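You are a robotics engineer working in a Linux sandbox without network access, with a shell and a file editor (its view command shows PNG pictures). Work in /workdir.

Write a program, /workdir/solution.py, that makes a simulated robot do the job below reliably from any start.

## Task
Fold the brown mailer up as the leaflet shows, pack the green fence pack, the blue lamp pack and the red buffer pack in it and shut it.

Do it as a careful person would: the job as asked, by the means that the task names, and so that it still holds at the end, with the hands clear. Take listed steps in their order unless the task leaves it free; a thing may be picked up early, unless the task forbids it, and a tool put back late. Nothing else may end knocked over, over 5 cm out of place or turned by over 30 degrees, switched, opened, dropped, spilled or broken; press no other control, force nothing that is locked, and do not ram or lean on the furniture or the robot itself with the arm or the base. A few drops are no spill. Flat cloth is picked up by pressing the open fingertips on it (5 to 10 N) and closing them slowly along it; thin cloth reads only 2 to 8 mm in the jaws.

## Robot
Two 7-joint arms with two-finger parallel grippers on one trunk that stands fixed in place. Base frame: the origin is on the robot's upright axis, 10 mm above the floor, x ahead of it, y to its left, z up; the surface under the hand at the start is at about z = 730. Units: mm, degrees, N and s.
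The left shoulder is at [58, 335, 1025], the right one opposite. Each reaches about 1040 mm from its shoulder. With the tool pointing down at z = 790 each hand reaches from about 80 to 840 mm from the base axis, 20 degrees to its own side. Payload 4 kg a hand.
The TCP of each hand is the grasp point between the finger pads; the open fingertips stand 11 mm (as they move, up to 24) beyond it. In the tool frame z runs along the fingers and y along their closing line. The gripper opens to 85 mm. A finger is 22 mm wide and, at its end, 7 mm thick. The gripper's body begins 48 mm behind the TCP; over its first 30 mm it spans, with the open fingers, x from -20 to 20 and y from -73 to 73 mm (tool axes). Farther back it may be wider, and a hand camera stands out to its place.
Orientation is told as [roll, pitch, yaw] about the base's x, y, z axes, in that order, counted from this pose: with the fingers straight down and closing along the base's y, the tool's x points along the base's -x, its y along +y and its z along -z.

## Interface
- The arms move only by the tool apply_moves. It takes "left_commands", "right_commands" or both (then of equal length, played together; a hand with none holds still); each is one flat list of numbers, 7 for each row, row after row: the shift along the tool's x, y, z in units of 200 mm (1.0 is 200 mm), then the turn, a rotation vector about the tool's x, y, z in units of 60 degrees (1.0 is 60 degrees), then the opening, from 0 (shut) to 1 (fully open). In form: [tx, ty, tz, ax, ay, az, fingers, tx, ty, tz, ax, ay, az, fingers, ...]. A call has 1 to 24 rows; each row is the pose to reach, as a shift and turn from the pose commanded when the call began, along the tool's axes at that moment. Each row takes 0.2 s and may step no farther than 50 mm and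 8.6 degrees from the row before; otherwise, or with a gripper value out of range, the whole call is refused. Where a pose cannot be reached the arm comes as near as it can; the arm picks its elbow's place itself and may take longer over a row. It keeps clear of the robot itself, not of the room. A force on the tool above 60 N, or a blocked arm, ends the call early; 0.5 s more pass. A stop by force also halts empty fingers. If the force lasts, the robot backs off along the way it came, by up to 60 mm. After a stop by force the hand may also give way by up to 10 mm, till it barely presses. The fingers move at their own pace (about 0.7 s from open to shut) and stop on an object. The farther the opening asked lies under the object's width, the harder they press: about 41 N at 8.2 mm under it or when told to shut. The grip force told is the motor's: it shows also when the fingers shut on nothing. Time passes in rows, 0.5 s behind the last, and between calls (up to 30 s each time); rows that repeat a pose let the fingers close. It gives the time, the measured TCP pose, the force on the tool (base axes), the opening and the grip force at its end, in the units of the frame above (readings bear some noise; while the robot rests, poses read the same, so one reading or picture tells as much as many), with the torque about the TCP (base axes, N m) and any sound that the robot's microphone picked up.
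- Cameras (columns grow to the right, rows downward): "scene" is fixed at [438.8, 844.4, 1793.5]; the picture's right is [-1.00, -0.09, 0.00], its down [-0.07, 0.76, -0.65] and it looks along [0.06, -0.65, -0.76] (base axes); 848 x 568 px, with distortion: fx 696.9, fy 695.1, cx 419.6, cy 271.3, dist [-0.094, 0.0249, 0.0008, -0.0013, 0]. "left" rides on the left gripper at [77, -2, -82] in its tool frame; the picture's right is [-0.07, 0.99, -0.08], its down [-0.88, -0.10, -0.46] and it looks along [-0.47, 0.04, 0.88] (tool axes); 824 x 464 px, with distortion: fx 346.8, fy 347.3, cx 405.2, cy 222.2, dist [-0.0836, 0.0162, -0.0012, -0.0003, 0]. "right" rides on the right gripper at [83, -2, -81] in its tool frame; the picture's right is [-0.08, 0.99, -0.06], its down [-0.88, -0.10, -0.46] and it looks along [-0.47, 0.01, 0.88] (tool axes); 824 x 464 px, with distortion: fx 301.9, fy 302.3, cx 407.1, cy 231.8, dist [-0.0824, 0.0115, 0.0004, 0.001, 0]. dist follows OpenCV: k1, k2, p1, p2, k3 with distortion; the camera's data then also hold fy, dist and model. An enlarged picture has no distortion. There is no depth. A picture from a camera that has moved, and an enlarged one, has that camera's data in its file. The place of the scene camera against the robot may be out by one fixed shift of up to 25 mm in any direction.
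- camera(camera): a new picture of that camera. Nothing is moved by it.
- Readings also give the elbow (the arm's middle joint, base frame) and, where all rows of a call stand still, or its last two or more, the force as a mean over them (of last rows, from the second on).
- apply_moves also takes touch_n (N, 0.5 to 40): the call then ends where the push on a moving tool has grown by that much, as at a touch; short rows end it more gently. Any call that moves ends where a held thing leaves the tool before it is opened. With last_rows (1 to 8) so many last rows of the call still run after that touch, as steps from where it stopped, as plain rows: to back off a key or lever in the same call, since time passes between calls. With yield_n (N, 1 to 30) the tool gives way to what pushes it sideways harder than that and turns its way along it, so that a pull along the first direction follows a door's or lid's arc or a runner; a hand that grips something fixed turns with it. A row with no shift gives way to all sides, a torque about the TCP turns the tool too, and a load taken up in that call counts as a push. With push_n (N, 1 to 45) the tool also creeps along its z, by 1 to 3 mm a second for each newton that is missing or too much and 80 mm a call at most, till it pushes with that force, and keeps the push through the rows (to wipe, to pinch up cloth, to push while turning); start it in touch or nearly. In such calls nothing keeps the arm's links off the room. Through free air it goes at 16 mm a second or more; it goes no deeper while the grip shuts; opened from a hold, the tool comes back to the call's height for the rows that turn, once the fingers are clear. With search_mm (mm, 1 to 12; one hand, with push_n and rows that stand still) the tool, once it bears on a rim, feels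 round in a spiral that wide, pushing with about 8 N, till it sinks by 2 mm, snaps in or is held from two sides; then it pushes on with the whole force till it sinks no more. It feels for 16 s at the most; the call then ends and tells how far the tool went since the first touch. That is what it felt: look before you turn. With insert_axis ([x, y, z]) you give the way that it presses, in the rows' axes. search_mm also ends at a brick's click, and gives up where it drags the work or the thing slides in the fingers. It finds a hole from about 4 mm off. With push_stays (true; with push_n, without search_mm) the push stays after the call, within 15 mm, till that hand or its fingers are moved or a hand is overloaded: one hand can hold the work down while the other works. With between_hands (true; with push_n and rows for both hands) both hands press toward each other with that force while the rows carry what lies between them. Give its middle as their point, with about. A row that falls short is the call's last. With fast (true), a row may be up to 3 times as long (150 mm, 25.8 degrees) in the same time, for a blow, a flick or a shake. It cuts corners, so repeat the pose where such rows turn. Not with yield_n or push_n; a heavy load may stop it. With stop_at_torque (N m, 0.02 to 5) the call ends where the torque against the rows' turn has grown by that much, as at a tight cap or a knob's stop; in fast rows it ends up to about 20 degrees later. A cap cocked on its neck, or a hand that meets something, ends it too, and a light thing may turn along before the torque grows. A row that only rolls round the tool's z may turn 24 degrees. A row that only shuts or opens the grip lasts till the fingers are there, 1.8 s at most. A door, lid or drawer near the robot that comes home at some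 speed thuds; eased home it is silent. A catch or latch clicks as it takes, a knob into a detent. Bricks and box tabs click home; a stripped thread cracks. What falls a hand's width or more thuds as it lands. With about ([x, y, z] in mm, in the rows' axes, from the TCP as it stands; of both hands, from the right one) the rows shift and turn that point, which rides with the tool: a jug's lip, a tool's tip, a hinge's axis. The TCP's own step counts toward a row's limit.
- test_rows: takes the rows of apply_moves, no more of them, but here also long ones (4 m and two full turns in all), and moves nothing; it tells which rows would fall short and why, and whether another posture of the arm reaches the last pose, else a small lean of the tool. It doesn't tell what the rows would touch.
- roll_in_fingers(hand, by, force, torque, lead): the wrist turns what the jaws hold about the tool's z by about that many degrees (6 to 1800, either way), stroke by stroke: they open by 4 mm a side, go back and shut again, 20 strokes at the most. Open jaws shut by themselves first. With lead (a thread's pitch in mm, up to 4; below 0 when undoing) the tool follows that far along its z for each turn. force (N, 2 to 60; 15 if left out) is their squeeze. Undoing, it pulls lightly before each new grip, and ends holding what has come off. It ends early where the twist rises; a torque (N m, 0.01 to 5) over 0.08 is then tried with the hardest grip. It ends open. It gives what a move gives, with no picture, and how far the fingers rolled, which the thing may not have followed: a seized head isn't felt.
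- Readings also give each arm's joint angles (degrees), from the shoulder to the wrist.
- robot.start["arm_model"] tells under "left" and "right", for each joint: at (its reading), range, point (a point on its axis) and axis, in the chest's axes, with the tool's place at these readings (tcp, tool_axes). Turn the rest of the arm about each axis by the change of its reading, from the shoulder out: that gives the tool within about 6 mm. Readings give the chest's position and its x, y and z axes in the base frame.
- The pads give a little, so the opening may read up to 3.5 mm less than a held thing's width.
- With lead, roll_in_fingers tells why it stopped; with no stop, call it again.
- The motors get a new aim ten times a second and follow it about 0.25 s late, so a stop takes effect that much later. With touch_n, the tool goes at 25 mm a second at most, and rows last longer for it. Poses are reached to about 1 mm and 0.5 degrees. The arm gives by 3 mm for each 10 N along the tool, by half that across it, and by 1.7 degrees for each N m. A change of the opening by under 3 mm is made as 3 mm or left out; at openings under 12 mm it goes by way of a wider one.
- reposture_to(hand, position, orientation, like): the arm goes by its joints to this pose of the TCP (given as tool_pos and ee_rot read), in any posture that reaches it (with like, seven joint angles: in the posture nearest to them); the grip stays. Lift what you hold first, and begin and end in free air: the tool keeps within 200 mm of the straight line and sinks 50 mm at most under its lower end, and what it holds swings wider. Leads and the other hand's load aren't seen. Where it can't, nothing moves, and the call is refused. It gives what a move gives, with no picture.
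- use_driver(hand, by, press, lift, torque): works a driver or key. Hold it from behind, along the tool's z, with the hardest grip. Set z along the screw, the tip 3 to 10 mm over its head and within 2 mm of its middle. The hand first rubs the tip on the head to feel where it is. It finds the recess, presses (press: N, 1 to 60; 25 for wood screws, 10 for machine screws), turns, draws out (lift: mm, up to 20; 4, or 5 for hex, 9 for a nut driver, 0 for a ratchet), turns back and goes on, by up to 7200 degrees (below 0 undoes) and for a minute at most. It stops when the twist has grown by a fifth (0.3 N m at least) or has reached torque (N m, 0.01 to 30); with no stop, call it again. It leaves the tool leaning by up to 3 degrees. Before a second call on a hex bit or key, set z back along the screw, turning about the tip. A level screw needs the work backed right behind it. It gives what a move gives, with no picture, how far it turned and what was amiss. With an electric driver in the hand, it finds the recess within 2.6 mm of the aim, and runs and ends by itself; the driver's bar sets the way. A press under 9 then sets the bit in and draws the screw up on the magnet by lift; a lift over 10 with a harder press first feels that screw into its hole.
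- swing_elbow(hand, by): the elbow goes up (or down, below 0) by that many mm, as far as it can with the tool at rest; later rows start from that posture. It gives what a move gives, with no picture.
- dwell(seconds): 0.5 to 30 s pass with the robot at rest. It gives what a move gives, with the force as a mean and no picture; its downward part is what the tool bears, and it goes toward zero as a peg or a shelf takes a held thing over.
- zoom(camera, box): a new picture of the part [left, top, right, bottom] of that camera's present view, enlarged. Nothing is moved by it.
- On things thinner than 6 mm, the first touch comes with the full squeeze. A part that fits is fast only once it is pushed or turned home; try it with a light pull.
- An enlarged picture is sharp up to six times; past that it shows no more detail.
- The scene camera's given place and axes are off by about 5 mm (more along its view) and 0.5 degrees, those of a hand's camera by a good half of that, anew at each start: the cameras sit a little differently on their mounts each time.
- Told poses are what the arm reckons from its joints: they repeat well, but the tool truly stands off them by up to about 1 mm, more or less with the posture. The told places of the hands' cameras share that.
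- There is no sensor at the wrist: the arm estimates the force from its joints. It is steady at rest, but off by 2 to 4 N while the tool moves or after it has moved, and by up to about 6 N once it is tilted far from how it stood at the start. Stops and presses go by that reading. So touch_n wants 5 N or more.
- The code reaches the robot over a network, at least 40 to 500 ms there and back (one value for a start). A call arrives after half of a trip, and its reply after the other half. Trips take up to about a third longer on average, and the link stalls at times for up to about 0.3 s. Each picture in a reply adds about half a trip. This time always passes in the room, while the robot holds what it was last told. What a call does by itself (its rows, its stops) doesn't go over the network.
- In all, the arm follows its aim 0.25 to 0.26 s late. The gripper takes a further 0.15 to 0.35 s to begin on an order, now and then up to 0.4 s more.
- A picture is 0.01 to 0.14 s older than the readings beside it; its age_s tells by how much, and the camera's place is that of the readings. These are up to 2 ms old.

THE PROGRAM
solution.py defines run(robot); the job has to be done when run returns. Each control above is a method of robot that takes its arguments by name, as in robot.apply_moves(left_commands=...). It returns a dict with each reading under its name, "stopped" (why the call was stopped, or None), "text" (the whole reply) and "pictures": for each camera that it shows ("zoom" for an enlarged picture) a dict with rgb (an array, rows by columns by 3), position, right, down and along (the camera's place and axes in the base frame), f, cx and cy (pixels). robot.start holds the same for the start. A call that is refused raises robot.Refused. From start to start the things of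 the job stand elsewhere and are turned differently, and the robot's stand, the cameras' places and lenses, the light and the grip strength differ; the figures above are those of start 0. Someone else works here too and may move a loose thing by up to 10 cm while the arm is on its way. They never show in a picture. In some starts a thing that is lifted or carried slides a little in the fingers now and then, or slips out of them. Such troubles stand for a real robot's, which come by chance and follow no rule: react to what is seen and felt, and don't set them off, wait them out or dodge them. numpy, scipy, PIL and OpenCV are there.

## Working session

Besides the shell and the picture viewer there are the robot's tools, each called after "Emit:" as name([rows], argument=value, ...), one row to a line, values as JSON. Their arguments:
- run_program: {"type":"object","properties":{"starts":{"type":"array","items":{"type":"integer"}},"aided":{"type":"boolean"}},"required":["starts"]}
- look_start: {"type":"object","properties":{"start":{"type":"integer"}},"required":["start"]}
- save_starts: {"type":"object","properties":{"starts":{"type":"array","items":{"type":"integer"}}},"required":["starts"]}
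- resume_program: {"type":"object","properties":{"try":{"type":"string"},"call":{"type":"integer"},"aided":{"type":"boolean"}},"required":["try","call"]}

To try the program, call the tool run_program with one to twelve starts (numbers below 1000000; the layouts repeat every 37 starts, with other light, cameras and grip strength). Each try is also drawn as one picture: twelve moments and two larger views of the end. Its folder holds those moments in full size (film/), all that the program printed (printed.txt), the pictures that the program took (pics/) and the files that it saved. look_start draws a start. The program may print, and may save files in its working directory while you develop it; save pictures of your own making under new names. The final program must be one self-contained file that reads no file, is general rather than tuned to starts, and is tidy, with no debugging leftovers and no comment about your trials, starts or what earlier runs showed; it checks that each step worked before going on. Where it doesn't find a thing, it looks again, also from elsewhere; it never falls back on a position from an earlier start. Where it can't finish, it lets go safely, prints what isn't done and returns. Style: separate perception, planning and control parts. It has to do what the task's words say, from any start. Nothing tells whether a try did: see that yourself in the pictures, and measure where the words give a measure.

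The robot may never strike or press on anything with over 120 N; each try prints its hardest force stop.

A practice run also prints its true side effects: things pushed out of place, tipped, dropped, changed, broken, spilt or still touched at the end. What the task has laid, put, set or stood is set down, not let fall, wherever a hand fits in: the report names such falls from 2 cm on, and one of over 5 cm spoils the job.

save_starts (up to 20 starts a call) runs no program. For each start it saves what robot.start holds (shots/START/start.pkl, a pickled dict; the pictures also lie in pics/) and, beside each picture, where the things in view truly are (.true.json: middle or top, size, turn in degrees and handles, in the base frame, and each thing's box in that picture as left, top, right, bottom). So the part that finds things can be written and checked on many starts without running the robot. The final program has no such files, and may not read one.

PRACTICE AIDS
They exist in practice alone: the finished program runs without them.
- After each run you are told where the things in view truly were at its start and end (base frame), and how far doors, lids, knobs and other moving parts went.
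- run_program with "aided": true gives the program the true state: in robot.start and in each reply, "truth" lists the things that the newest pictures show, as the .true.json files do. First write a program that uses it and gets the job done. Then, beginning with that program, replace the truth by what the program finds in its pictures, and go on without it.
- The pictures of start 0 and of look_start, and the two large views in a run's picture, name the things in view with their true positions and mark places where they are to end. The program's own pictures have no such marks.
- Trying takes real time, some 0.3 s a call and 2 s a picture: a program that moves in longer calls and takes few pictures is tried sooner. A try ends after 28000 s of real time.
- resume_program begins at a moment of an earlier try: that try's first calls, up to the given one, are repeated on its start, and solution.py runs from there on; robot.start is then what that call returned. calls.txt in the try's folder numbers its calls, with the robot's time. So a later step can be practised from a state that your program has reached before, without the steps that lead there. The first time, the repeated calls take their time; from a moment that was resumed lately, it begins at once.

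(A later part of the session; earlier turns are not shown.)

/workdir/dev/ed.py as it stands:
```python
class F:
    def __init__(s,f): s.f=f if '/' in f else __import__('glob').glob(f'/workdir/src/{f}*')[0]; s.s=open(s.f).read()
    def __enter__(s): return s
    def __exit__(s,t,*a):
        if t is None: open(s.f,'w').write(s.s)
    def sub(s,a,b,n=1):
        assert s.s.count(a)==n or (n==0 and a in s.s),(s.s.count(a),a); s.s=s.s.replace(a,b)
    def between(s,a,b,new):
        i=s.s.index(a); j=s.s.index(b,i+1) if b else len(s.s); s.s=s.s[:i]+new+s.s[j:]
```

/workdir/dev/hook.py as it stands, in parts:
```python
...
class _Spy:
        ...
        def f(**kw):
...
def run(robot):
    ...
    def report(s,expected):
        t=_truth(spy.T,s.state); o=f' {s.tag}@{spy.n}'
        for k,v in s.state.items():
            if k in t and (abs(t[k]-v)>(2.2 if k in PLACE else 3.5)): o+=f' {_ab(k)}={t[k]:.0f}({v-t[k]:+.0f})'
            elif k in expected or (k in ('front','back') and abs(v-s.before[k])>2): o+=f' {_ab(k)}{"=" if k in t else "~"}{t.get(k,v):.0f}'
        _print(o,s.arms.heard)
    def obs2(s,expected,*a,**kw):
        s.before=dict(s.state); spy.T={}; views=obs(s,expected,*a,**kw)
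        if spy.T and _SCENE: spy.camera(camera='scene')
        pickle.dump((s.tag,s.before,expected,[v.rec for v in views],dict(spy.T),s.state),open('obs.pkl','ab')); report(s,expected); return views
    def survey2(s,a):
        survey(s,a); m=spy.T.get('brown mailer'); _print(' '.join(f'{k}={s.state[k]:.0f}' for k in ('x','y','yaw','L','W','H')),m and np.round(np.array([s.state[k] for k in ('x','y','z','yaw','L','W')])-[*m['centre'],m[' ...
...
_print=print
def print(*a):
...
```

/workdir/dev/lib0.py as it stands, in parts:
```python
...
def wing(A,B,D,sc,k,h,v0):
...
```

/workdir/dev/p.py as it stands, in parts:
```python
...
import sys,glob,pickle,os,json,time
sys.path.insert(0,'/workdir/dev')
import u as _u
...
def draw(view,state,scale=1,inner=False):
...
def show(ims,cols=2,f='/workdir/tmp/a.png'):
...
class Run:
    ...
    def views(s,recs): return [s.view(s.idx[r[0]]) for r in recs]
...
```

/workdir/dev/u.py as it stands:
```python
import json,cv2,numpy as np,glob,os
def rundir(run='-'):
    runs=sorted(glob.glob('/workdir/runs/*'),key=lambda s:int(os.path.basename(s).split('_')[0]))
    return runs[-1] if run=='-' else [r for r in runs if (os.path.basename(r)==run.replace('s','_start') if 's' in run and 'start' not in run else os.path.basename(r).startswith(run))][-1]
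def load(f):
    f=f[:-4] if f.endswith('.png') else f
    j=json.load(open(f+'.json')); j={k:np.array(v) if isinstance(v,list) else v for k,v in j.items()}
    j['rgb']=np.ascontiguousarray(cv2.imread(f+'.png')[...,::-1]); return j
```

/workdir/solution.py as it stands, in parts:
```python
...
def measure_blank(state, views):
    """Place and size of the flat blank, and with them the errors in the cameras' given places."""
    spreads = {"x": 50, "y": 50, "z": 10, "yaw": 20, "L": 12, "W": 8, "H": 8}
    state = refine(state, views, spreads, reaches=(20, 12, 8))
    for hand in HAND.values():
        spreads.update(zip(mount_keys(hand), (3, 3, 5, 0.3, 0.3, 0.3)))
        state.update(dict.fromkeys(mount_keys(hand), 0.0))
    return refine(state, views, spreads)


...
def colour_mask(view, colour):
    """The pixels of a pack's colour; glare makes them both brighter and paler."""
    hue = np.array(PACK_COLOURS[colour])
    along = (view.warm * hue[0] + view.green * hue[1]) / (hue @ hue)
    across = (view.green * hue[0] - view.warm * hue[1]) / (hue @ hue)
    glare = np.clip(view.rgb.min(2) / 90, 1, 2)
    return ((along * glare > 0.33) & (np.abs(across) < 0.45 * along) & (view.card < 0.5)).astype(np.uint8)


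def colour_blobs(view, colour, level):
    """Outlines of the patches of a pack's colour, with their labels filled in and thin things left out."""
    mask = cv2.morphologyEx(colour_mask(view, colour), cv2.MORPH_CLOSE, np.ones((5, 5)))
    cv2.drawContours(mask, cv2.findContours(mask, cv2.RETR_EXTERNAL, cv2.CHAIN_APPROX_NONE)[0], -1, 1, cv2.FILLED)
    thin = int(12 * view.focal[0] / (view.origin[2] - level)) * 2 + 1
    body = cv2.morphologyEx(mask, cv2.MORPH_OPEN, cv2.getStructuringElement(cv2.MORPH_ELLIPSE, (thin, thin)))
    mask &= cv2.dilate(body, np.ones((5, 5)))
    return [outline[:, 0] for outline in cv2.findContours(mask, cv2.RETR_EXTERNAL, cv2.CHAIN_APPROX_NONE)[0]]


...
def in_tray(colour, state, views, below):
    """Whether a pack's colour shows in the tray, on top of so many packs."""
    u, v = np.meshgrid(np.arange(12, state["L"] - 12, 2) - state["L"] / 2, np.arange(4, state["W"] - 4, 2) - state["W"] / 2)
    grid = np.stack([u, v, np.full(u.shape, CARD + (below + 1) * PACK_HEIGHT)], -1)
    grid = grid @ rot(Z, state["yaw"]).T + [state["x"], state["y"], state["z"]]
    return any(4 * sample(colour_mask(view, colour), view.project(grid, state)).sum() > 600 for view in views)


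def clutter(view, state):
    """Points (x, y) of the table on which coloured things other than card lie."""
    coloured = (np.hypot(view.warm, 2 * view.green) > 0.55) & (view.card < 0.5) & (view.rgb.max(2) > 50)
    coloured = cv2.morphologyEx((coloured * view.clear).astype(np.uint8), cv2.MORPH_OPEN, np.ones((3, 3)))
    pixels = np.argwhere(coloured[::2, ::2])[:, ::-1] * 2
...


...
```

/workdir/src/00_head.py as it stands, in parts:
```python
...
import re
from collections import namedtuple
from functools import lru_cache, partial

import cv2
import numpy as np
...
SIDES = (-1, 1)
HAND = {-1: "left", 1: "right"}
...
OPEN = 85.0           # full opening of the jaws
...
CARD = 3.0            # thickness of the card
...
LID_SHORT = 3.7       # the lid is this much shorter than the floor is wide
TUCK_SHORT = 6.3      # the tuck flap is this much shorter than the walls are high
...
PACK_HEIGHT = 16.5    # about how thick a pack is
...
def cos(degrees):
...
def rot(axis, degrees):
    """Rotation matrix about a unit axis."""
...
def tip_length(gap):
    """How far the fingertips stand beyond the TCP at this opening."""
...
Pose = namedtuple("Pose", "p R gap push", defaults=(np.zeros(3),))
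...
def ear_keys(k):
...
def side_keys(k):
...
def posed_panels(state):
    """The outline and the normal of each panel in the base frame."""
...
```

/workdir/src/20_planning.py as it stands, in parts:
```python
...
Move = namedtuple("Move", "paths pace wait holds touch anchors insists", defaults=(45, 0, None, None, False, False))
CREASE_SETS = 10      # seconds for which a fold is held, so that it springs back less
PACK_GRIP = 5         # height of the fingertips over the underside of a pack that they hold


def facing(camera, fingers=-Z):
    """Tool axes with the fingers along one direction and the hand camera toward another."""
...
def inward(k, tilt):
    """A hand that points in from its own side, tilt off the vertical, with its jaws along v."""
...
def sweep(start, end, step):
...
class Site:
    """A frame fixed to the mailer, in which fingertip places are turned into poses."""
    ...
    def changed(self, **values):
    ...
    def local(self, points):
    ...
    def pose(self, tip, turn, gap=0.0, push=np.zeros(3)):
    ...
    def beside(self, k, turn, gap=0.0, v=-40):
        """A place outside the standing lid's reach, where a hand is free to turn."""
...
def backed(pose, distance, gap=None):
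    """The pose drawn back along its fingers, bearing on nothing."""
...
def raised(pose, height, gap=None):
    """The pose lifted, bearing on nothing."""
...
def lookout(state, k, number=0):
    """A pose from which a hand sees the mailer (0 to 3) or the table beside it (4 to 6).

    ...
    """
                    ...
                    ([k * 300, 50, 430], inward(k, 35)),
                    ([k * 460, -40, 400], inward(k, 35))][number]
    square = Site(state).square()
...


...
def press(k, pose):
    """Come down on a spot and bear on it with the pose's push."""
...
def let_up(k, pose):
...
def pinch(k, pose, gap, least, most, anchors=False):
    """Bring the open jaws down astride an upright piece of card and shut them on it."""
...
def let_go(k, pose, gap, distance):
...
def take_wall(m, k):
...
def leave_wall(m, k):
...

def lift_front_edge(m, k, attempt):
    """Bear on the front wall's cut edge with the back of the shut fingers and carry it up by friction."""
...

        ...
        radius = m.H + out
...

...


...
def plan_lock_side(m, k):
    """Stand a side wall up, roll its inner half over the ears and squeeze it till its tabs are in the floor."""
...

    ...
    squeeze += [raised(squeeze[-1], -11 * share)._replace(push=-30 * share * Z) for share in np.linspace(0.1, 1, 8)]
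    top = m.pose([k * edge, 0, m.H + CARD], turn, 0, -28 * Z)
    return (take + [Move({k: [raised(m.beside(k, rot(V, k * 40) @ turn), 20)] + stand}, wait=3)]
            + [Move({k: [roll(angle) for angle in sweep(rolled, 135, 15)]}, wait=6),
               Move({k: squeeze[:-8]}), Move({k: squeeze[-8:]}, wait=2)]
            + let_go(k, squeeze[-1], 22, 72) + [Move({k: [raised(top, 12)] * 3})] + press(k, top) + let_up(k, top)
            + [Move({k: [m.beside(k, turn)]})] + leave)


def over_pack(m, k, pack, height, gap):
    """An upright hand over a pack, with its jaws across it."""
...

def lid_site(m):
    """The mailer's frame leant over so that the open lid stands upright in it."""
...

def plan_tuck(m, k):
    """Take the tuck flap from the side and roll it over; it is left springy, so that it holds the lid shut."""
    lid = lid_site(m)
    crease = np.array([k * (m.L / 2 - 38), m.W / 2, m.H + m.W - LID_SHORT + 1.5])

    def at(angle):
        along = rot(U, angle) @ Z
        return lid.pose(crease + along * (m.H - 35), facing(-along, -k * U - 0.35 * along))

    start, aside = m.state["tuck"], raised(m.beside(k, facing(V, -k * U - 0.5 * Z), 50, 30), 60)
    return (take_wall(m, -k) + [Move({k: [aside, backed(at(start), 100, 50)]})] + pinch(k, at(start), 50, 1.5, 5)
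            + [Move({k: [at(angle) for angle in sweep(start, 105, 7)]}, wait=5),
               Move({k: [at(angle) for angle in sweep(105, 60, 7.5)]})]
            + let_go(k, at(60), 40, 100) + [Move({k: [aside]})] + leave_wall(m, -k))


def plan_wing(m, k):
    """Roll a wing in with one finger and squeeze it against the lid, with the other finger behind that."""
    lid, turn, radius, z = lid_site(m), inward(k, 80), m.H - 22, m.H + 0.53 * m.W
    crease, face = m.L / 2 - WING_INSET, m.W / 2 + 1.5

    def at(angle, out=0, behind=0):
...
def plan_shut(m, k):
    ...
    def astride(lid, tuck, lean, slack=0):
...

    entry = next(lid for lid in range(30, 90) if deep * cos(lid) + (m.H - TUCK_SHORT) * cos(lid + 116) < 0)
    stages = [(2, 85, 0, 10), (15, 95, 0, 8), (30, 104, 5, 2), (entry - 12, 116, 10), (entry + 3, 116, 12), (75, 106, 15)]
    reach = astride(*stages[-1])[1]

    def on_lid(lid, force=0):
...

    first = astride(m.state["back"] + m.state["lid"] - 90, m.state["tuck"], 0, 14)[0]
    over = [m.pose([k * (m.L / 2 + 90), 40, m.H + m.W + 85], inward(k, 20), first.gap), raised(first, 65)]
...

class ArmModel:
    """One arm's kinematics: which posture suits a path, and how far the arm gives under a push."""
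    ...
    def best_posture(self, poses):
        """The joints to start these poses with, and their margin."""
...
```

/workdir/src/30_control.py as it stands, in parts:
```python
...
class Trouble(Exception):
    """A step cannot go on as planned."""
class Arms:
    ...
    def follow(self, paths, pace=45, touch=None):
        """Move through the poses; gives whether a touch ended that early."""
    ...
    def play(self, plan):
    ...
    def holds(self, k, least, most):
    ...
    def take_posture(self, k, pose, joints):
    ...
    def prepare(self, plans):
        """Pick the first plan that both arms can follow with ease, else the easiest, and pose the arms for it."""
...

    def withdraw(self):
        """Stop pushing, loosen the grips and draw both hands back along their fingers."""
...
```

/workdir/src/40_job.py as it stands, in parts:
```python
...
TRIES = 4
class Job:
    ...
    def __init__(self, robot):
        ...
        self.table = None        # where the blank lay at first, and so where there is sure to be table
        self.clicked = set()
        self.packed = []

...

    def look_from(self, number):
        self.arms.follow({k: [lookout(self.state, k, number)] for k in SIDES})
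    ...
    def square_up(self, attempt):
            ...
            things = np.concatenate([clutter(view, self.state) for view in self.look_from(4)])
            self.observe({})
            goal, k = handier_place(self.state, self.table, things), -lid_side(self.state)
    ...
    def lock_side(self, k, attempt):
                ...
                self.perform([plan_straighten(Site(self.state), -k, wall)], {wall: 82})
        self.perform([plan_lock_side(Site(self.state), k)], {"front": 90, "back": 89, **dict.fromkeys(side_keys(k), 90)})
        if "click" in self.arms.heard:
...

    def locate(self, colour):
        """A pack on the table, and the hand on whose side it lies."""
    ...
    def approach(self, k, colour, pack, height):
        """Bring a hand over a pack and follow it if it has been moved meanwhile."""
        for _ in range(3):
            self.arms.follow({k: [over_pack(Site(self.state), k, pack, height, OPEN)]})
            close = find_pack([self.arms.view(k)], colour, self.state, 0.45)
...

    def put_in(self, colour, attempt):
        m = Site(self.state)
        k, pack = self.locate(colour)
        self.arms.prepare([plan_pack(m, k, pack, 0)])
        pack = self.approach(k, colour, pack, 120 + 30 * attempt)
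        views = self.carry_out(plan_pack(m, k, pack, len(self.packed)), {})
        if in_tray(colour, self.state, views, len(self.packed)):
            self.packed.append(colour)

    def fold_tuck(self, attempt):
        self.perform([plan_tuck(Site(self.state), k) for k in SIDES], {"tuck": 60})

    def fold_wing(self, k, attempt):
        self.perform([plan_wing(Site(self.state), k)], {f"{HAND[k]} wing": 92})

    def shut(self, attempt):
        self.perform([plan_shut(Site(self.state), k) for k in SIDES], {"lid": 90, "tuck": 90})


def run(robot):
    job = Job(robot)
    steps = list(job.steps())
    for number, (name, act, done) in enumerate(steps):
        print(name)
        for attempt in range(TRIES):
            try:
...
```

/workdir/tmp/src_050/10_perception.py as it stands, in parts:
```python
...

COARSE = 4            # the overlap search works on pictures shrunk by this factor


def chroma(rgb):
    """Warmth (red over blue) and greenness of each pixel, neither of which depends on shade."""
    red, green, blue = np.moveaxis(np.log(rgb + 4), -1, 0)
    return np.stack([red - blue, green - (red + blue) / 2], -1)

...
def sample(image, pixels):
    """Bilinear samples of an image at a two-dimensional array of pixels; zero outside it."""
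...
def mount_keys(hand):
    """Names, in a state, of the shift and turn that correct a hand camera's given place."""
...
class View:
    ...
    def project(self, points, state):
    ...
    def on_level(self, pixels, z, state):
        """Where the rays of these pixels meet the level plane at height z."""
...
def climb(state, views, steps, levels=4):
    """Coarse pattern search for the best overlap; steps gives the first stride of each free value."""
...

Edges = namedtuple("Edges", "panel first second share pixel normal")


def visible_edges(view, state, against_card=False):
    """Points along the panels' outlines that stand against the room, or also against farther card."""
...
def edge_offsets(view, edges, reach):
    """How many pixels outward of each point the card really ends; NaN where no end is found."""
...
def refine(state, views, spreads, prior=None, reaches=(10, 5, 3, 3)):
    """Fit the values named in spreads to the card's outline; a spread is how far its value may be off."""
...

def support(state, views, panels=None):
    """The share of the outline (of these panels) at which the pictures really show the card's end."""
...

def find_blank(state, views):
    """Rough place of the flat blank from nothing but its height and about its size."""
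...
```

Emit:
resume_program(try="050_start1", call=402, aided=true)

```text
start 1: the program ran to its end; ended at 1025 s after 24 calls; force stops 0; side effects: none; picture: runs/053_start1/film.png
truly, at the start (base frame, mm): brown mailer middle [547.0, 126.0, 746.0], turned -149.0 degrees; green fence pack middle [471.0, 398.0, 752.0], turned -43.0 degrees; brown mailer inside top [549.0, 122.0, 747.0], turned -149.0 degrees; blue lamp pack middle [534.0, -269.0, 752.0], turned 99.0 degrees; red buffer pack middle [347.0, 400.0, 752.0], turned 105.0 degrees; brown mailer left front ear middle [603.0, 277.0, 746.0], turned to -0.0 degrees (shut 90.0, open 0.0); brown mailer front wall middle [494.0, 212.0, 746.0], turned to 0.0 degrees (shut 90.0, open 0.0); red plug middle [571.0, 514.0, 751.0], turned 166.0 degrees; brown mailer right back ear middle [491.0, -25.0, 746.0], turned to 0.0 degrees (shut 90.0, open 0.0); blue plug middle [472.0, 531.0, 751.0], turned 123.0 degrees; brown mailer right lid wing middle [553.0, -106.0, 746.0], turned to 0.0 degrees (shut 90.0, open 0.0); yellow plug middle [528.0, 558.0, 751.0], turned -69.0 degrees; brown mailer right wall top middle [398.0, 35.0, 746.0], turned to 0.0 degrees (shut 90.0, open 0.0); brown mailer right inner wall middle [365.0, 15.0, 746.0], turned to -0.0 degrees (shut 90.0, open 0.0); brown mailer right outer wall middle [431.0, 55.0, 746.0], turned to -0.0 degrees (shut 90.0, open 0.0); brown mailer left outer wall middle [663.0, 197.0, 746.0], turned to 0.0 degrees (shut 90.0, open 0.0)
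truly, at the end (base frame, mm): brown mailer right wall top middle [504.0, -41.0, 816.0], turned to 93.6 degrees (shut 90.0, open 0.0); brown mailer left wall top middle [497.0, 154.0, 817.0], turned to 90.7 degrees (shut 90.0, open 0.0); brown mailer right outer wall middle [504.0, -44.0, 781.0], turned to 89.6 degrees (shut 90.0, open 0.0); brown mailer left outer wall middle [497.0, 157.0, 781.0], turned to 89.6 degrees (shut 90.0, open 0.0); brown mailer right lid wing middle [505.0, -31.0, 788.0], turned to 92.9 degrees (shut 90.0, open 0.0); brown mailer left lid wing middle [500.0, 145.0, 788.0], turned to 92.0 degrees (shut 90.0, open 0.0); brown mailer right inner wall middle [504.0, -37.0, 781.0], turned to 85.8 degrees (shut 90.0, open 0.0); brown mailer left inner wall middle [498.0, 150.0, 782.0], turned to 88.7 degrees (shut 90.0, open 0.0); brown mailer lid middle [501.0, 56.0, 814.0], turned to 91.5 degrees (shut 90.0, open 0.0); brown mailer back wall middle [566.0, 59.0, 781.0], turned to 90.6 degrees (shut 90.0, open 0.0); brown mailer front wall middle [435.0, 54.0, 781.0], turned to 89.7 degrees (shut 90.0, open 0.0); brown mailer tuck flap middle [438.0, 54.0, 780.0], turned to 88.1 degrees (shut 90.0, open 0.0); red plug middle [571.0, 514.0, 751.0], turned 166.0 degrees; blue plug middle [472.0, 531.0, 751.0], turned 123.0 degrees; yellow plug middle [528.0, 558.0, 751.0], turned -69.0 degrees; green plug middle [601.0, 577.0, 751.0], turned -147.0 degrees
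truly, parts that move: brown mailer left front ear turns from 90 (shut) to 0 (open) degrees: -0 at the start, -16.1 to 150.8 on the way, 89.6 at the end; brown mailer front wall turns from 90 (shut) to 0 (open) degrees: 0 at the start, 0 to 142.3 on the way, 89.7 at the end; brown mailer right back ear turns from 90 (shut) to 0 (open) degrees: 0 at the start, -8.8 to 152.3 on the way, 89.6 at the end; brown mailer right lid wing turns from 90 (shut) to 0 (open) degrees: 0 at the start, -2 to 155.8 on the way, 92.9 at the end; brown mailer right wall top turns from 90 (shut) to 0 (open) degrees: 0 at the start, 0 to 99.4 on the way, 93.6 at the end; brown mailer right inner wall turns from 90 (shut) to 0 (open) degrees: -0 at the start, -0 to 98.8 on the way, 85.8 at the end; brown mailer right outer wall turns from 90 (shut) to 0 (open) degrees: -0 at the start, -0 to 90.3 on the way, 89.6 at the end; brown mailer left outer wall turns from 90 (shut) to 0 (open) degrees: 0 at the start, 0 to 90.2 on the way, 89.6 at the end
 18a@426 lid=92(+24) tuck=88 lt=91(+5) rt=94(+6) rw=93(+8) 
The mailer is folded, packed and shut.
```

```bash
cd /workdir && dev/t 053s1 18 | cut -c1-130
```

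```text
18 shut the lid 0
406  R[139,10,100]g30.0f[3,-3,-1]
407  R[108,10,75]g30.0f[1,-1,1]
408  R[109,10,60]g32.0f[1,0,18]
409  L[0,64,229]g36.4f[-1,0,1] R[109,10,60]g32.0f[2,0,18]
410  L[0,56,205]g36.4f[1,-1,3] R[109,10,60]g32.0f[1,0,18] tuck=83 lid=1
411  L[0,27,191]g36.4f[0,0,3] R[109,10,60]g32.0f[1,0,19] tuck=92 lid=12
412  L[0,-2,171]g30.8f[0,0,4] R[109,10,60]g32.0f[1,0,19] tuck=101 lid=27
413  L[0,-23,141]g32.0f[-1,-3,6] R[109,10,60]g32.0f[2,0,18] tuck=110 lid=45
414  L[0,-32,111]g40.4f[1,-3,5] R[109,10,60]g32.0f[2,0,18] lid=62
415  L[0,-34,90]g53.2f[0,-3,6] R[109,10,60]g32.0f[1,0,18] B=89 tuck=100 lid=74
416  L[0,-48,93]g81.2f[-1,0,4] R[109,10,60]g32.0f[2,0,18]
417  L[-1,-52,70]g81.2f[1,1,6] R[109,10,60]g32.0f[2,0,19] B=91 tuck=88 lid=92
419  L[-227,-33,216]g80.8f[-1,-1,-2] R[109,10,60]g32.0f[2,0,19]
420  L[-227,-32,215]g80.8f[-1,-2,-2] R[108,10,67]g30.0f[-1,-2,0]
421  L[-227,-32,215]g80.8f[-1,-2,-2] R[108,11,88]g30.0f[2,-1,-2]
422  L[-227,-32,215]g80.8f[-1,-1,-1] R[224,-47,215]g30.0f[2,-1,0]
423 
```

```bash
cd /workdir
cat > tmp/e4.py <<'E'
import sys; sys.path.insert(0,'/workdir/dev')
from ed import F
with F('20') as f:
    f.sub('''    top = m.pose([k * edge, 0, m.H + CARD], turn, 0, -28 * Z)\n''','')
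    f.sub(''' + [Move({k: [raised(top, 12)] * 3})] + press(k, top) + let_up(k, top)
            + [Move({k: [m.beside(k, turn)]})] + leave)''',''' + [Move({k: [m.beside(k, turn)]})] + leave)''')
    f.between('    entry = next(','    reach = astride','''    flap = m.H - TUCK_SHORT
    bent = 104 + np.degrees(np.arcsin(flap / deep / 2))
    entry = next(lid for lid in range(30, 90) if deep * cos(lid) + flap * cos(lid + bent) < 0)
    stages = [(2, 85, 0, 10), (15, 95, 0, 8), (30, 106, 5, 2), (entry - 12, bent, 10), (entry + 3, bent, 12), (75, 106, 15)]
''')
with F('dev/p.py') as f:
    f.s+='''_src=open('/workdir/dev/hook.py').read(); exec(_src[_src.index('_SH='):_src.index('class _Spy')]); exec(_src[_src.index('def _truth'):_src.index('def _trace')])
'''
E
python3 tmp/e4.py; cat > tmp/s1.py <<'E'
import sys; sys.path.insert(0,'/workdir/dev')
from p import *
for r in ('050s1','050s17','050s10','053s1','049s19'):
    R=Run(r); print(r,' '.join(f"{tag}:{100*support(s,R.views(v)):.0f}" for tag,b,e,v,T,s in R.obs))
R=Run('050s17'); o=[x for x in R.obs if x[0]=='5a'][0]; R2=Run('053s1'); o2=R2.obs[0]
show([draw(v,o[5])[:380,130:700] for v in R.views(o[3])]+[draw(v,o2[5])[:380,130:700] for v in R2.views(o2[3])])
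E
python3 tmp/s1.py
```

```text
050s1 1a:95 2b:95 2c:92 3a:94 4a:93 4a:86 5a:88 6a:91 7a:88 8a:90 10a:96 11a:97 12a:98 13a:98 14a:98 14b:97 15a:97 16a:97 17a:96 18a:98 18b:98 18c:98 18d:98
050s17 1a:93 2a:94 2b:91 3a:94 4a:93 4a:95 5a:89 6a:90 7a:90 8a:90 9a:90 9a:92 10a:81 10b:77 10c:83 10d:83
050s10 1a:95 2a:79 2b:58 2c:62 2d:81
053s1 18a:99
049s19 10a:95 11a:98 12a:98 12b:98 13a:98 14a:99 14b:98 15a:98 16a:98 17a:98 18a:100
```

View /workdir/tmp/a.png

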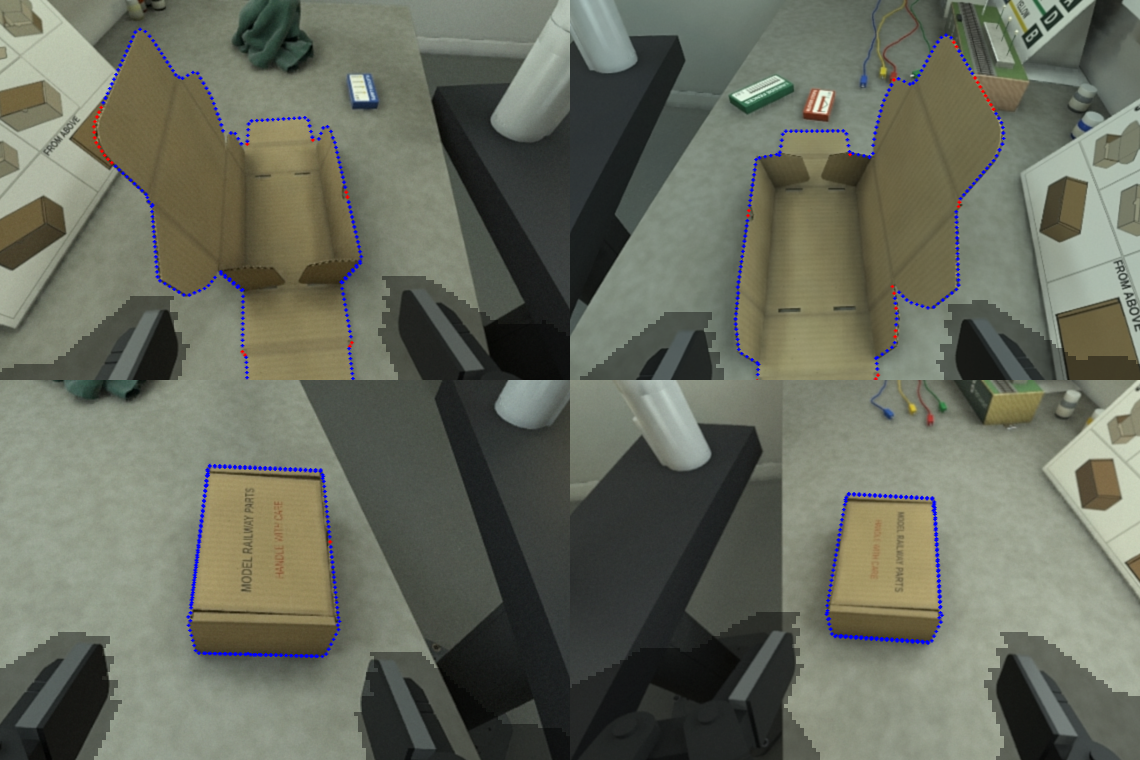

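```bash
cd /workdir && cat > tmp/e5.py <<'E'
import sys; sys.path.insert(0,'/workdir/dev')
from ed import F
with F('11') as f:
    f.sub('''def track(before''','''def ear_angle(state, views, key):
    """Ears are seen against other card, so their angle is the one that puts their outline on a change of shade."""
    index = list(posed_panels(state)).index(key)

    def contrast(angle):
        steps = []
        for view in views:
            edges = visible_edges(view, {**state, key: angle}, against_card=True)
            inside, outside = (sample(view.rgb, (edges.pixel + out * edges.normal)[None])[0] + 8 for out in (-2, 2))
            steps += list(np.minimum(np.abs(np.log(inside / outside)).max(1), 0.3)[edges.panel == index])
        return sum(steps) / (len(steps) + 10)

    return float(max(range(-12, 125, 3), key=contrast))


def track(before''')
E
python3 tmp/e5.py; cat > tmp/s2.py <<'E'
import sys; sys.path.insert(0,'/workdir/dev')
from p import *
for r in ('050s1','050s17','046s19'):
    R=Run(r)
    for tag,b,e,v,T,s in R.obs:
        if tag[0] in '456':
            vs=R.views(v); t=time.time(); print(r,tag,[ear_angle(s,vs,key) for k in SIDES for key in ear_keys(k)],'%.1f'%(time.time()-t))
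E
python3 tmp/s2.py
```

```text
050s1 4a [-3.0, 0.0, -3.0, 3.0] 0.8
050s1 4a [-6.0, -3.0, -3.0, 0.0] 0.7
050s1 5a [90.0, 90.0, -3.0, 0.0] 0.8
050s1 6a [90.0, 90.0, 90.0, 90.0] 0.8
050s17 4a [0.0, -3.0, 0.0, -3.0] 0.7
050s17 4a [-3.0, -3.0, -3.0, -3.0] 0.7
050s17 5a [90.0, 87.0, 0.0, -3.0] 0.7
050s17 6a [90.0, 87.0, 93.0, 93.0] 0.8
046s19 4a [0.0, 0.0, -3.0, -3.0] 0.7
046s19 4a [0.0, 0.0, 0.0, -3.0] 0.8
046s19 5a [90.0, 90.0, 0.0, -3.0] 0.7
046s19 6a [90.0, 90.0, 93.0, 90.0] 0.7
```

```bash
cd /workdir; grep -c ear_angle src/11*; dev/t 050s1 14 | cut -c1-110; dev/t 049s19 12 | cut -c1-110;  dev/t 050s1 14 1| sed -n 3,6p | cut -c1-110; dev/t 049s19 12 1| sed -n 3,6p | cut -c1-110; sed -n '316,321p' runs/050_start1/calls.txt | cut -c1-250
```

```text
1
14 put the red pack in 0
308  x=503
313  L[-346,-150,120]g85.0f[0,0,1]
315  L[-345,-151,35]g57.2f[1,0,0]
316  L[-346,-151,5]g57.2f[0,0,1]
317  L[-346,-151,6]g44.0f[0,0,1]
318  L[-346,-150,31]g44.0f[-1,-1,0]
320  L[1,0,99]g40.8f[-1,0,2]
321  L[1,0,169]g40.8f[1,-1,0]
322 
12 put the green pack in 0
234 
239  R[318,33,119]g84.7f[1,1,0]
241  R[319,35,35]g66.8f[0,1,0]
242  R[319,35,5]g66.8f[1,2,1]
243  R[319,35,5]g53.5f[1,2,1]
244  R[319,35,31]g53.5f[1,1,0]
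246  R[0,0,97]g50.4f[-1,0,1]
247  R[0,-1,168]g50.4f[1,1,0]
248 
329  L[-344,-151,149]g85.0f[1,0,0]
331  L[-345,-151,35]g57.2f[1,0,1]
332  L[-346,-151,5]g57.2f[-1,0,0]
333  L[-345,-151,6]g44.0f[0,0,1]
256  R[204,-19,150]g85.0f[1,1,0]
258  R[205,-19,35]g67.2f[-1,2,2]
259  R[204,-19,5]g67.2f[0,1,1]
260  R[205,-19,6]g53.9f[1,2,0]
316 759.3 s apply_moves
317 761.0 s apply_moves
318 762.8 s apply_moves
319 764.4 s apply_moves
320 768.7 s apply_moves
321 771.5 s apply_moves
```

```bash
cd /workdir && cat > src/11_perception.py <<'E'
def measure_blank(state, views):
    """Place and size of the flat blank, and with them the errors in the cameras' given places."""
    spreads = {"x": 50, "y": 50, "z": 10, "yaw": 20, "L": 12, "W": 8, "H": 8}
    state = refine(state, views, spreads, reaches=(20, 12, 8))
    for hand in HAND.values():
        spreads.update(zip(mount_keys(hand), (3, 3, 5, 0.3, 0.3, 0.3)))
        state.update(dict.fromkeys(mount_keys(hand), 0.0))
    return refine(state, views, spreads)


def ear_angle(state, views, key):
    """Ears are seen against other card, so their angle is the one that puts their outline on a change of shade."""
    index = list(posed_panels(state)).index(key)

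    def contrast(angle):
        steps = []
        for view in views:
            edges = visible_edges(view, {**state, key: angle}, against_card=True)
            if len(edges.pixel):
                inside, outside = (sample(view.rgb, (edges.pixel + out * edges.normal)[None])[0] + 8 for out in (-2, 2))
                steps += list(np.minimum(np.abs(np.log(inside / outside)).max(1), 0.3)[edges.panel == index])
        return sum(steps) / (len(steps) + 10)

    return float(max(range(-12, 125, 3), key=contrast))


def track(before, outcomes, views):
    """The mailer's state after a step that led to one of these outcomes, or to nothing."""
    changing = list(dict.fromkeys(key for outcome in outcomes for key in outcome if key not in PLACE))
    folds = [key for key in changing if not key.endswith("ear")]
    settled = [key for key in posed_panels(before) if before[key] and not key.endswith(("ear", "top", "inner"))]
    spreads = {**PLACE, **dict.fromkeys(settled, 6), **dict.fromkeys(folds, 15)}
    score = partial(overlap, views=views)

    def fit(guesses):
        guess = max((climb(one, views, PLACE, levels=3) for one in guesses), key=score)
        return refine(climb(guess, views, {**PLACE, **dict.fromkeys(folds, 16)}, levels=3), views, spreads, guess)

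    guesses = [{**before, **outcome} for outcome in outcomes] + [before]
    state = fit(guesses)
    if support(state, views) < 0.8:
        moved = [{**one, "x": one["x"] + x, "y": one["y"] + y, "yaw": one["yaw"] + yaw} for one in guesses
                 for x in range(-100, 101, 50) for y in range(-100, 101, 50) for yaw in range(-40, 41, 20)]
        state = max(state, fit(sorted(moved, key=score)[-4:]), key=partial(support, views=views))
    return {**state, **{key: ear_angle(state, views, key) for key in changing if key not in folds}}


def pack_axes(pack):
    """The directions of a pack's length, width and height, as columns."""
    return rot(Z, pack.yaw) @ rot(V, -pack.pitch)


def colour_mask(view, colour):
    """The pixels of a pack's colour; glare makes them both brighter and paler."""
    hue = np.array(PACK_COLOURS[colour])
    along = (view.warm * hue[0] + view.green * hue[1]) / (hue @ hue)
    across = (view.green * hue[0] - view.warm * hue[1]) / (hue @ hue)
    glare = np.clip(view.rgb.min(2) / 90, 1, 2)
    return ((along * glare > 0.33) & (np.abs(across) < 0.45 * along) & (view.card < 0.5)).astype(np.uint8)


def colour_blobs(view, colour, level):
    """Outlines of the patches of a pack's colour, with their labels filled in and thin things left out."""
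    mask = cv2.morphologyEx(colour_mask(view, colour), cv2.MORPH_CLOSE, np.ones((5, 5)))
    cv2.drawContours(mask, cv2.findContours(mask, cv2.RETR_EXTERNAL, cv2.CHAIN_APPROX_NONE)[0], -1, 1, cv2.FILLED)
    thin = int(12 * view.focal[0] / (view.origin[2] - level)) * 2 + 1
    body = cv2.morphologyEx(mask, cv2.MORPH_OPEN, cv2.getStructuringElement(cv2.MORPH_ELLIPSE, (thin, thin)))
    mask &= cv2.dilate(body, np.ones((5, 5)))
    return [outline[:, 0] for outline in cv2.findContours(mask, cv2.RETR_EXTERNAL, cv2.CHAIN_APPROX_NONE)[0]]


def pack_misfit(pack, view, outline, state):
    """How many pixels outside the pack's picture each point of the outline lies."""
    cube = np.array([[x, y, z] for x in SIDES for y in SIDES for z in SIDES]) / 2
    pixels = view.project(cube * pack[5:] @ pack_axes(pack).T + pack[:3], state)
    hull = pixels[cv2.convexHull(pixels.astype(np.float32), returnPoints=False).ravel()]
    normals = (np.roll(hull, -1, 0) - hull)[:, ::-1] * [1, -1]
    normals /= np.linalg.norm(normals, axis=1, keepdims=True) + 1e-9
    return (outline @ normals.T - (hull * normals).sum(1)).max(1)


def fit_flat_pack(view, outline, state):
    """The share of an outline that a cuboid on the table explains, and that cuboid."""
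    def pack(x, y, yaw, length, width, height):
        return Pack(x, y, state["z"] + height / 2, yaw, 0.0, length, width, height)

    def misfit(values):
        return np.r_[pack_misfit(pack(*values), view, outline, state), 3 * (values[5] - PACK_HEIGHT)]

    middle, sides, turn = cv2.minAreaRect(view.on_level(outline, state["z"] + 10, state)[:, :2].astype(np.float32))
    guess = [*middle, turn + 90 * (sides[0] < sides[1]), max(sides), min(sides), PACK_HEIGHT]
    fit = least_squares(misfit, guess, loss="soft_l1", max_nfev=30)
    return np.mean(np.abs(fit.fun) < 2), pack(*fit.x)


def find_pack(views, colour, state, least_share):
    """The pack of this colour that lies flat on the table in these views, or None."""
    fits = [fit_flat_pack(view, outline, state) for view in views for outline in colour_blobs(view, colour, state["z"])]
    fits = [(share, pack) for share, pack in fits if share > least_share and 62 < pack.length < 135 and 35 < pack.width < 65]
    return max(fits, default=(0, None))[1]


def find_fallen_pack(views, colour, size, state):
    """A pack of known size that two views show at any height and slope, or None."""
    def misfit(values, outlines):
        return np.concatenate([pack_misfit(Pack(*values, *size), *seen, state) for seen in zip(views, outlines)])

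    fits = []
    for outlines in product(*(colour_blobs(view, colour, state["z"]) for view in views)):
        first, second = (view.on_level(outline, state["z"] + 35, state).mean(0) for view, outline in zip(views, outlines))
        for yaw, pitch in ((0, -50), (0, 0), (0, 50), (60, 0), (120, 0)) if np.linalg.norm(first - second) < 60 else ():
            guess = [*(first + second) / 2, state["yaw"] + yaw, pitch]
            fit = least_squares(misfit, guess, args=(outlines,), loss="soft_l1", max_nfev=40)
            fits.append((np.mean(np.abs(fit.fun) < 2), Pack(*fit.x, *size)))
    return max((fit for fit in fits if fit[0] > 0.4), default=(0, None))[1]


def in_tray(colour, state, views, below):
    """Whether a pack's colour shows in the tray, on top of so many packs."""
    u, v = np.meshgrid(np.arange(12, state["L"] - 12, 2) - state["L"] / 2, np.arange(4, state["W"] - 4, 2) - state["W"] / 2)
    grid = np.stack([u, v, np.full(u.shape, CARD + (below + 1) * PACK_HEIGHT)], -1)
    grid = grid @ rot(Z, state["yaw"]).T + [state["x"], state["y"], state["z"]]
    return any(4 * sample(colour_mask(view, colour), view.project(grid, state)).sum() > 600 for view in views)


def clutter(view, state):
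    """Points (x, y) of the table on which coloured things other than card lie."""
    coloured = (np.hypot(view.warm, 2 * view.green) > 0.55) & (view.card < 0.5) & (view.rgb.max(2) > 50)
    coloured = cv2.morphologyEx((coloured * view.clear).astype(np.uint8), cv2.MORPH_OPEN, np.ones((3, 3)))
    pixels = np.argwhere(coloured[::2, ::2])[:, ::-1] * 2
    return view.on_level(pixels, state["z"] + 10, state)[:, :2] if len(pixels) else np.zeros((0, 2))
E
cat > tmp/e6.py <<'E'
import sys; sys.path.insert(0,'/workdir/dev')
from ed import F
with F('00') as f:
    f.sub('from functools import lru_cache, partial\n','from functools import lru_cache, partial\nfrom itertools import product\n')
    f.sub('from collections import namedtuple\n','from collections import namedtuple\nfrom contextlib import suppress\n')
with F('10') as f:
    f.sub('''shrunk by this factor
''','''shrunk by this factor
PLACE = {"x": 8, "y": 8, "yaw": 4}   # about how far a step may shift the mailer
PACK_COLOURS = {"green": (-0.3, 0.42), "blue": (-0.95, -0.05), "red": (0.8, -0.3)}   # warmth and greenness

Pack = namedtuple("Pack", "x y z yaw pitch length width height")
Edges = namedtuple("Edges", "panel first second share pixel normal")
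''')
    f.sub('''Edges = namedtuple("Edges", "panel first second share pixel normal")


def visible_edges''','def visible_edges')
    f.between('def support(','def find_blank','''def support(state, views):
    """The share of the outline at which the pictures really show the card's end."""
    hits = np.concatenate([np.abs(edge_offsets(view, visible_edges(view, state), 3)) < 2.5 for view in views])
    return hits.sum() / (len(hits) + 1)


''')
with F('20') as f:
    f.sub('''sees the mailer (0 to 3) or the table beside it (4 to 6).''','''sees the mailer (0 to 3), the table beside it (4 to 6) or a side wall (7, 8).''')
    f.sub('''([k * 460, -40, 400], inward(k, 35))][number]''','''([k * 460, -40, 400], inward(k, 35)),
                    ([k * 160, -35, 300], inward(k, 20)),
                    ([k * 50, -35, 300], inward(k, 20))][number]''')
    f.sub('''def lift_front_edge''','''def bear_on_wall(m, k):
    """Hold the tray down from outside by a side wall's top, out of the lid's way; and the way to let go."""
    tilt = rot(V, k * 50)
    hold = m.pose(np.array([k * (m.L / 2 - 2), 10, m.H + CARD]) + tilt @ U * k * 15, tilt @ facing(-V), 30, -25 * Z)
    aside = m.beside(k, tilt @ facing(-V), 30)
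    return [Move({k: [aside, backed(raised(hold, 12), 40)]})] + press(k, hold), let_up(k, hold) + [Move({k: [aside]})]


def lift_front_edge''')
    f.between('def over_pack','def lid_site','''def pack_slope(k, pack):
    """The level direction along a pack toward which a hand's camera is to stand, and how steeply the pack rises that way."""
    along = rot(Z, pack.yaw) @ U
    sense = np.sign(along @ [0.5, k, 0])
    return sense * along, (sense * pack.pitch + 90) % 180 - 90


def over_pack(k, pack, height, gap):
    """A hand at some height over its grip on a pack, with the jaws across it."""
    along, slope = pack_slope(k, pack)
    axes = rot(np.cross(along, Z), np.clip(slope, 0, 45)) @ facing(along)
    tip = np.array(pack[:3]) + (height + PACK_GRIP - pack.height / 2) * Z
    return Pose(tip - axes[:, 2] * tip_length(gap), axes, gap)


def lies_in_tray(m, pack):
    """Whether a pack is inside the walls and low enough for the lid."""
    u, v, z = m.local(np.array(pack[:3]))
    return abs(u) < m.L / 2 and abs(v) < m.W / 2 and z + np.abs(pack_axes(pack)[2]) @ pack[5:] / 2 < m.H - 4


def plan_pack(m, k, pack, below):
    """Take a pack by its long sides and set it down in the middle of the tray, on those below it."""
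    gap, wide, held = pack.width - 4, pack.width + 12, (k, pack.width - 8, pack.width + 4)
    slope, (start, _, level) = pack_slope(k, pack)[1], m.local(np.array(pack[:3]))
    high, rest = m.H + 32 + abs(slope) / 3, CARD + below * PACK_HEIGHT + PACK_GRIP

    def tray(u, z, opening=gap, lean=0):
        return m.pose([k * u, 0, z], rot(U, lean) @ inward(k, np.clip(-slope, 0, 35)), opening)

    # The hand leans away from the open lid, so that its knuckles pass the wing.
    way = [tray(u, high, lean=15) for u in ([m.L / 2 + 85, 0] if k * start > m.L / 2 else [0])]
    down = [tray(0, z) for z in (*sweep(high - 5, rest + 14, 5), *sweep(rest + 12, CARD - 4, 2))]
    return [Move({k: [over_pack(k, pack, 30, wide)]}, pace=25),
            Move({k: [over_pack(k, pack, 0, wide)]}, pace=5, touch=8),
            Move({k: [over_pack(k, pack, 0, gap)]}, holds=held),
            Move({k: [over_pack(k, pack, 25, gap)]}, pace=8, holds=held),
            Move({k: [over_pack(k, pack, high - level, gap), *way, tray(0, high)]}, pace=25, holds=held),
            Move({k: down}, touch=6, anchors=True), Move({k: [raised(down[-1], 0, pack.width + 6)]}),
            Move({k: [raised(down[-1], 20, pack.width + 6)]}, pace=8),
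            Move({k: [raised(down[-1], m.H, 20), tray(0, high, 20, 15), tray(m.L / 2 + 100, high + 30, 20, 15)]}, pace=25)]


''')
    f.between('def plan_tuck','def plan_wing','''def plan_tuck(m, k):
    """Take the tuck flap from the side and roll it over; it is left springy, so that it holds the lid shut.

    A lid that hangs half shut is first stood up again by it.
    """
    crease = np.array([k * (m.L / 2 - 38), m.W / 2, m.H + m.W - LID_SHORT + 1.5])

    def at(lid, tuck):
        along = rot(U, tuck) @ Z
        return lid_site(m.changed(lid=lid)).pose(crease + along * (m.H - 35), facing(-along, -k * U - 0.35 * along))

    lid, tuck = m.state["lid"], m.state["tuck"]
    upright, (take, leave) = (-8, bear_on_wall(m, -k)) if lid > 15 else (lid, (take_wall(m, -k), leave_wall(m, -k)))
    aside = raised(m.beside(k, facing(V, -k * U - 0.5 * Z), 50, 30), 60)
    roll = [at(angle, tuck) for angle in sweep(lid, upright, 5)] + [at(upright, angle) for angle in sweep(tuck, 105, 7)]
    return (take + [Move({k: [aside, backed(at(lid, tuck), 100, 50)]})] + pinch(k, at(lid, tuck), 50, 1.5, 5)
            + [Move({k: roll}, wait=5), Move({k: [at(upright, angle) for angle in sweep(105, 60, 7.5)]})]
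            + let_go(k, at(upright, 60), 40, 100) + [Move({k: [aside]})] + leave)


''')
    f.between('    first = astride(','class ArmModel','''    lid = m.state["back"] + m.state["lid"] - 90
    if lid < TUCKED:
        first = astride(lid, m.state["tuck"], 0, 14)[0]
        over = m.pose([k * (m.L / 2 + 90), 40, m.H + m.W + 85], inward(k, 20), first.gap)
        tuck_in = ([Move({k: [over, raised(first, 65), raised(first, 15)]})]
                   + [Move({k: [astride(*stage)[0]]}, pace=8) for stage in stages])
    else:
        tuck_in = [Move({k: [raised(on_lid(TUCKED), 30)]})]
    take, leave = bear_on_wall(m, -k)
    return (take + tuck_in
            + [Move({k: [on_lid(77)] * 3}, pace=6),
               Move({k: [on_lid(81), on_lid(85), on_lid(90), on_lid(90, 12)]}, pace=5, wait=CREASE_SETS),
               Move({k: [raised(on_lid(90), 50), m.beside(k, inward(k, 30), 80)]})]
            + leave)


''')
    f.sub('''that they hold
''','''that they hold
TUCKED = 66           # a lid stays farther shut than this only with its tuck flap behind the front wall
''')
with F('30') as f:
    f.between('    def withdraw',None,'''    def go_to(self, poses):
        """Move through free air: straight if the arms can, else by their joints."""
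        try:
            self.follow({k: [pose] for k, pose in poses.items()})
        except Trouble:
            for k, pose in poses.items():
                self.take_posture(k, pose, self.models[k].best_posture([pose])[0])
            self.follow({k: [pose] for k, pose in poses.items()})

    def withdraw(self):
        """Set down what is carried, loosen the grips and draw the hands back along their fingers."""
        for k in SIDES:
            with suppress(Trouble):
                if self.holds(k, 30, OPEN):
                    self.follow({k: [raised(self.aims[k], -120)]}, pace=5, touch=6)
                loose = raised(self.pose(k), 0, self.pose(k).gap + 12 * self.holds(k, 1, OPEN))
                self.follow({k: [loose] * 4 + [backed(loose, 70), raised(backed(loose, 70), 30)]}, pace=15)
''')
with F('40') as f:
    f.between('    def look_from','    def survey','''    def look_from(self, number, hands=SIDES):
        self.arms.go_to({k: lookout(self.state, k, number) for k in hands})
        return [self.arms.view(k) for k in hands]

    def observe(self, *outcomes):
        """Bring the mailer's state up to date, looking again from elsewhere while the pictures do not bear it out."""
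        for numbers in ([0], [1, 0], [5, 0]):
            views = [view for number in numbers for view in self.look_from(number)]
            self.state = track(self.state, outcomes, views)
            if support(self.state, views) > 0.7:
                return views
        raise Trouble("the mailer does not look as it should")

    def carry_out(self, plan):
        """Play a plan; gives whether it ran to its end."""
        try:
            self.arms.play(plan)
        except Trouble as trouble:
            print(f"  interrupted: {trouble}")
            self.arms.withdraw()
            return False
        return True

    def perform(self, plans, *outcomes):
        self.carry_out(self.arms.prepare(plans))
        self.observe(*outcomes)

''')
    f.sub('self.observe({})','self.observe()')
    f.between('        self.perform([plan_lock_side','    def locate','''        locked, sprung = dict.fromkeys(side_keys(k), 90), dict(zip(side_keys(k), (50, 40, 60)))
        self.perform([plan_lock_side(Site(self.state), k)], {"front": 89, "back": 88, **locked}, sprung)
        if self.is_locked(k):
            self.state.update(locked)

    def is_locked(self, k):
        """A side wall whose tabs are not in the floor springs half way back."""
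        return self.state[f"{HAND[k]} outer"] > 82

''')
    f.sub('        self.clicked = set()\n','')
    f.sub('over_pack(Site(self.state), k, pack, height, OPEN)','over_pack(k, pack, height, OPEN)')
    f.between('    def put_in','    def fold_tuck','''    def put_in(self, colour, attempt):
        k, pack = self.locate(colour)
        below = len(self.packed)
        self.arms.prepare([plan_pack(Site(self.state), k, pack, below)])
        pack = self.approach(k, colour, pack, 115 + 30 * attempt)
        for _ in range(TRIES):
            if self.carry_out(plan_pack(Site(self.state), k, pack, below)):
                break
            pack = self.stranded(k, colour, pack)
            if not pack:
                break
        if in_tray(colour, self.state, self.look_from(8, [k]), below):
            self.packed.append(colour)
        self.observe()

    def stranded(self, k, colour, pack):
        """A pack that has fallen against or onto a side wall; None if it lies well in the tray or on the table."""
        self.observe()
        pack = find_fallen_pack(self.look_from(7, [k]) + self.look_from(8, [k]), colour, pack[5:], self.state)
        if pack and pack.z > self.state["z"] + 20 and not lies_in_tray(Site(self.state), pack):
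            self.arms.follow({k: [over_pack(k, pack, 90, OPEN)]})
            return pack
        return None

''')
    f.sub('''    def shut(self, attempt):
''','''    def shut(self, attempt):
        if 15 < self.state["lid"] < TUCKED:
            self.fold_tuck(attempt)
''')
    f.sub('{"tuck": 60})','{"lid": 0, "tuck": 60})')
    f.sub('{"lid": 90, "tuck": 90})','{"lid": 90, "tuck": 90}, {"lid": 55, "tuck": 55})')
with F('dev/hook.py') as f:
    f.between('    def obs2','    def survey2','''    def obs2(s,*outs):
        s.before=dict(s.state); spy.T={}; views=[]
        try: views=obs(s,*outs)
        finally:
            if spy.T and _SCENE: spy.camera(camera='scene')
            pickle.dump((s.tag,s.before,outs,[v.rec for v in views],dict(spy.T),s.state),open('obs.pkl','ab')); report(s,outs[0] if outs else {})
        return views
''')
    f.sub("(2.2 if k in PLACE else 3.5)","(2.2 if k in PLACE else 10 if k.endswith(('ear','top','inner','wing')) else 3.5)")
    f.sub("        _print(o,s.arms.heard)","        _print(o,s.arms.heard[:5],end=';')")
E
python3 tmp/e6.py && dev/mk && python3 dev/chk.py c | head -9
```

```text
480 0 -90 (196, 121, 81)
   front hands 7@m11 low 42 Traceback (most recent call last):
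  File "/workdir/dev/chk.py", line 80, in <module>
    for c in ((480,0,-90,(196,121,81)),(480,0,-149,(228,136,81)),(480,0,-60,(196,136,66))): clear(*c)
                                                                                            ~~~~~^^^^
  File "/workdir/dev/chk.py", line 63, in clear
    for n,s,plan,e in steps(flat_mailer(x=x,y=y,z=740,yaw=yaw,L=D[0],W=D[1],H=D[2]),norm):
                      ~~~~~^^^^^^^^^^^^^^^^^^^^^^^^^^^^^^^^^^^^^^^^^^^^^^^^^^^^^^^^^^^^^^
  File "/workdir/dev/chk.py", line 32, in steps
    yield 'braise',s,plan_raise_back(Site(s),k,0),(s:={**s,'back':45})
                     ~~~~~~~~~~~~~~~^^^^^^^^^^^^^
TypeError: plan_raise_back() missing 1 required positional argument: 'attempt'
```

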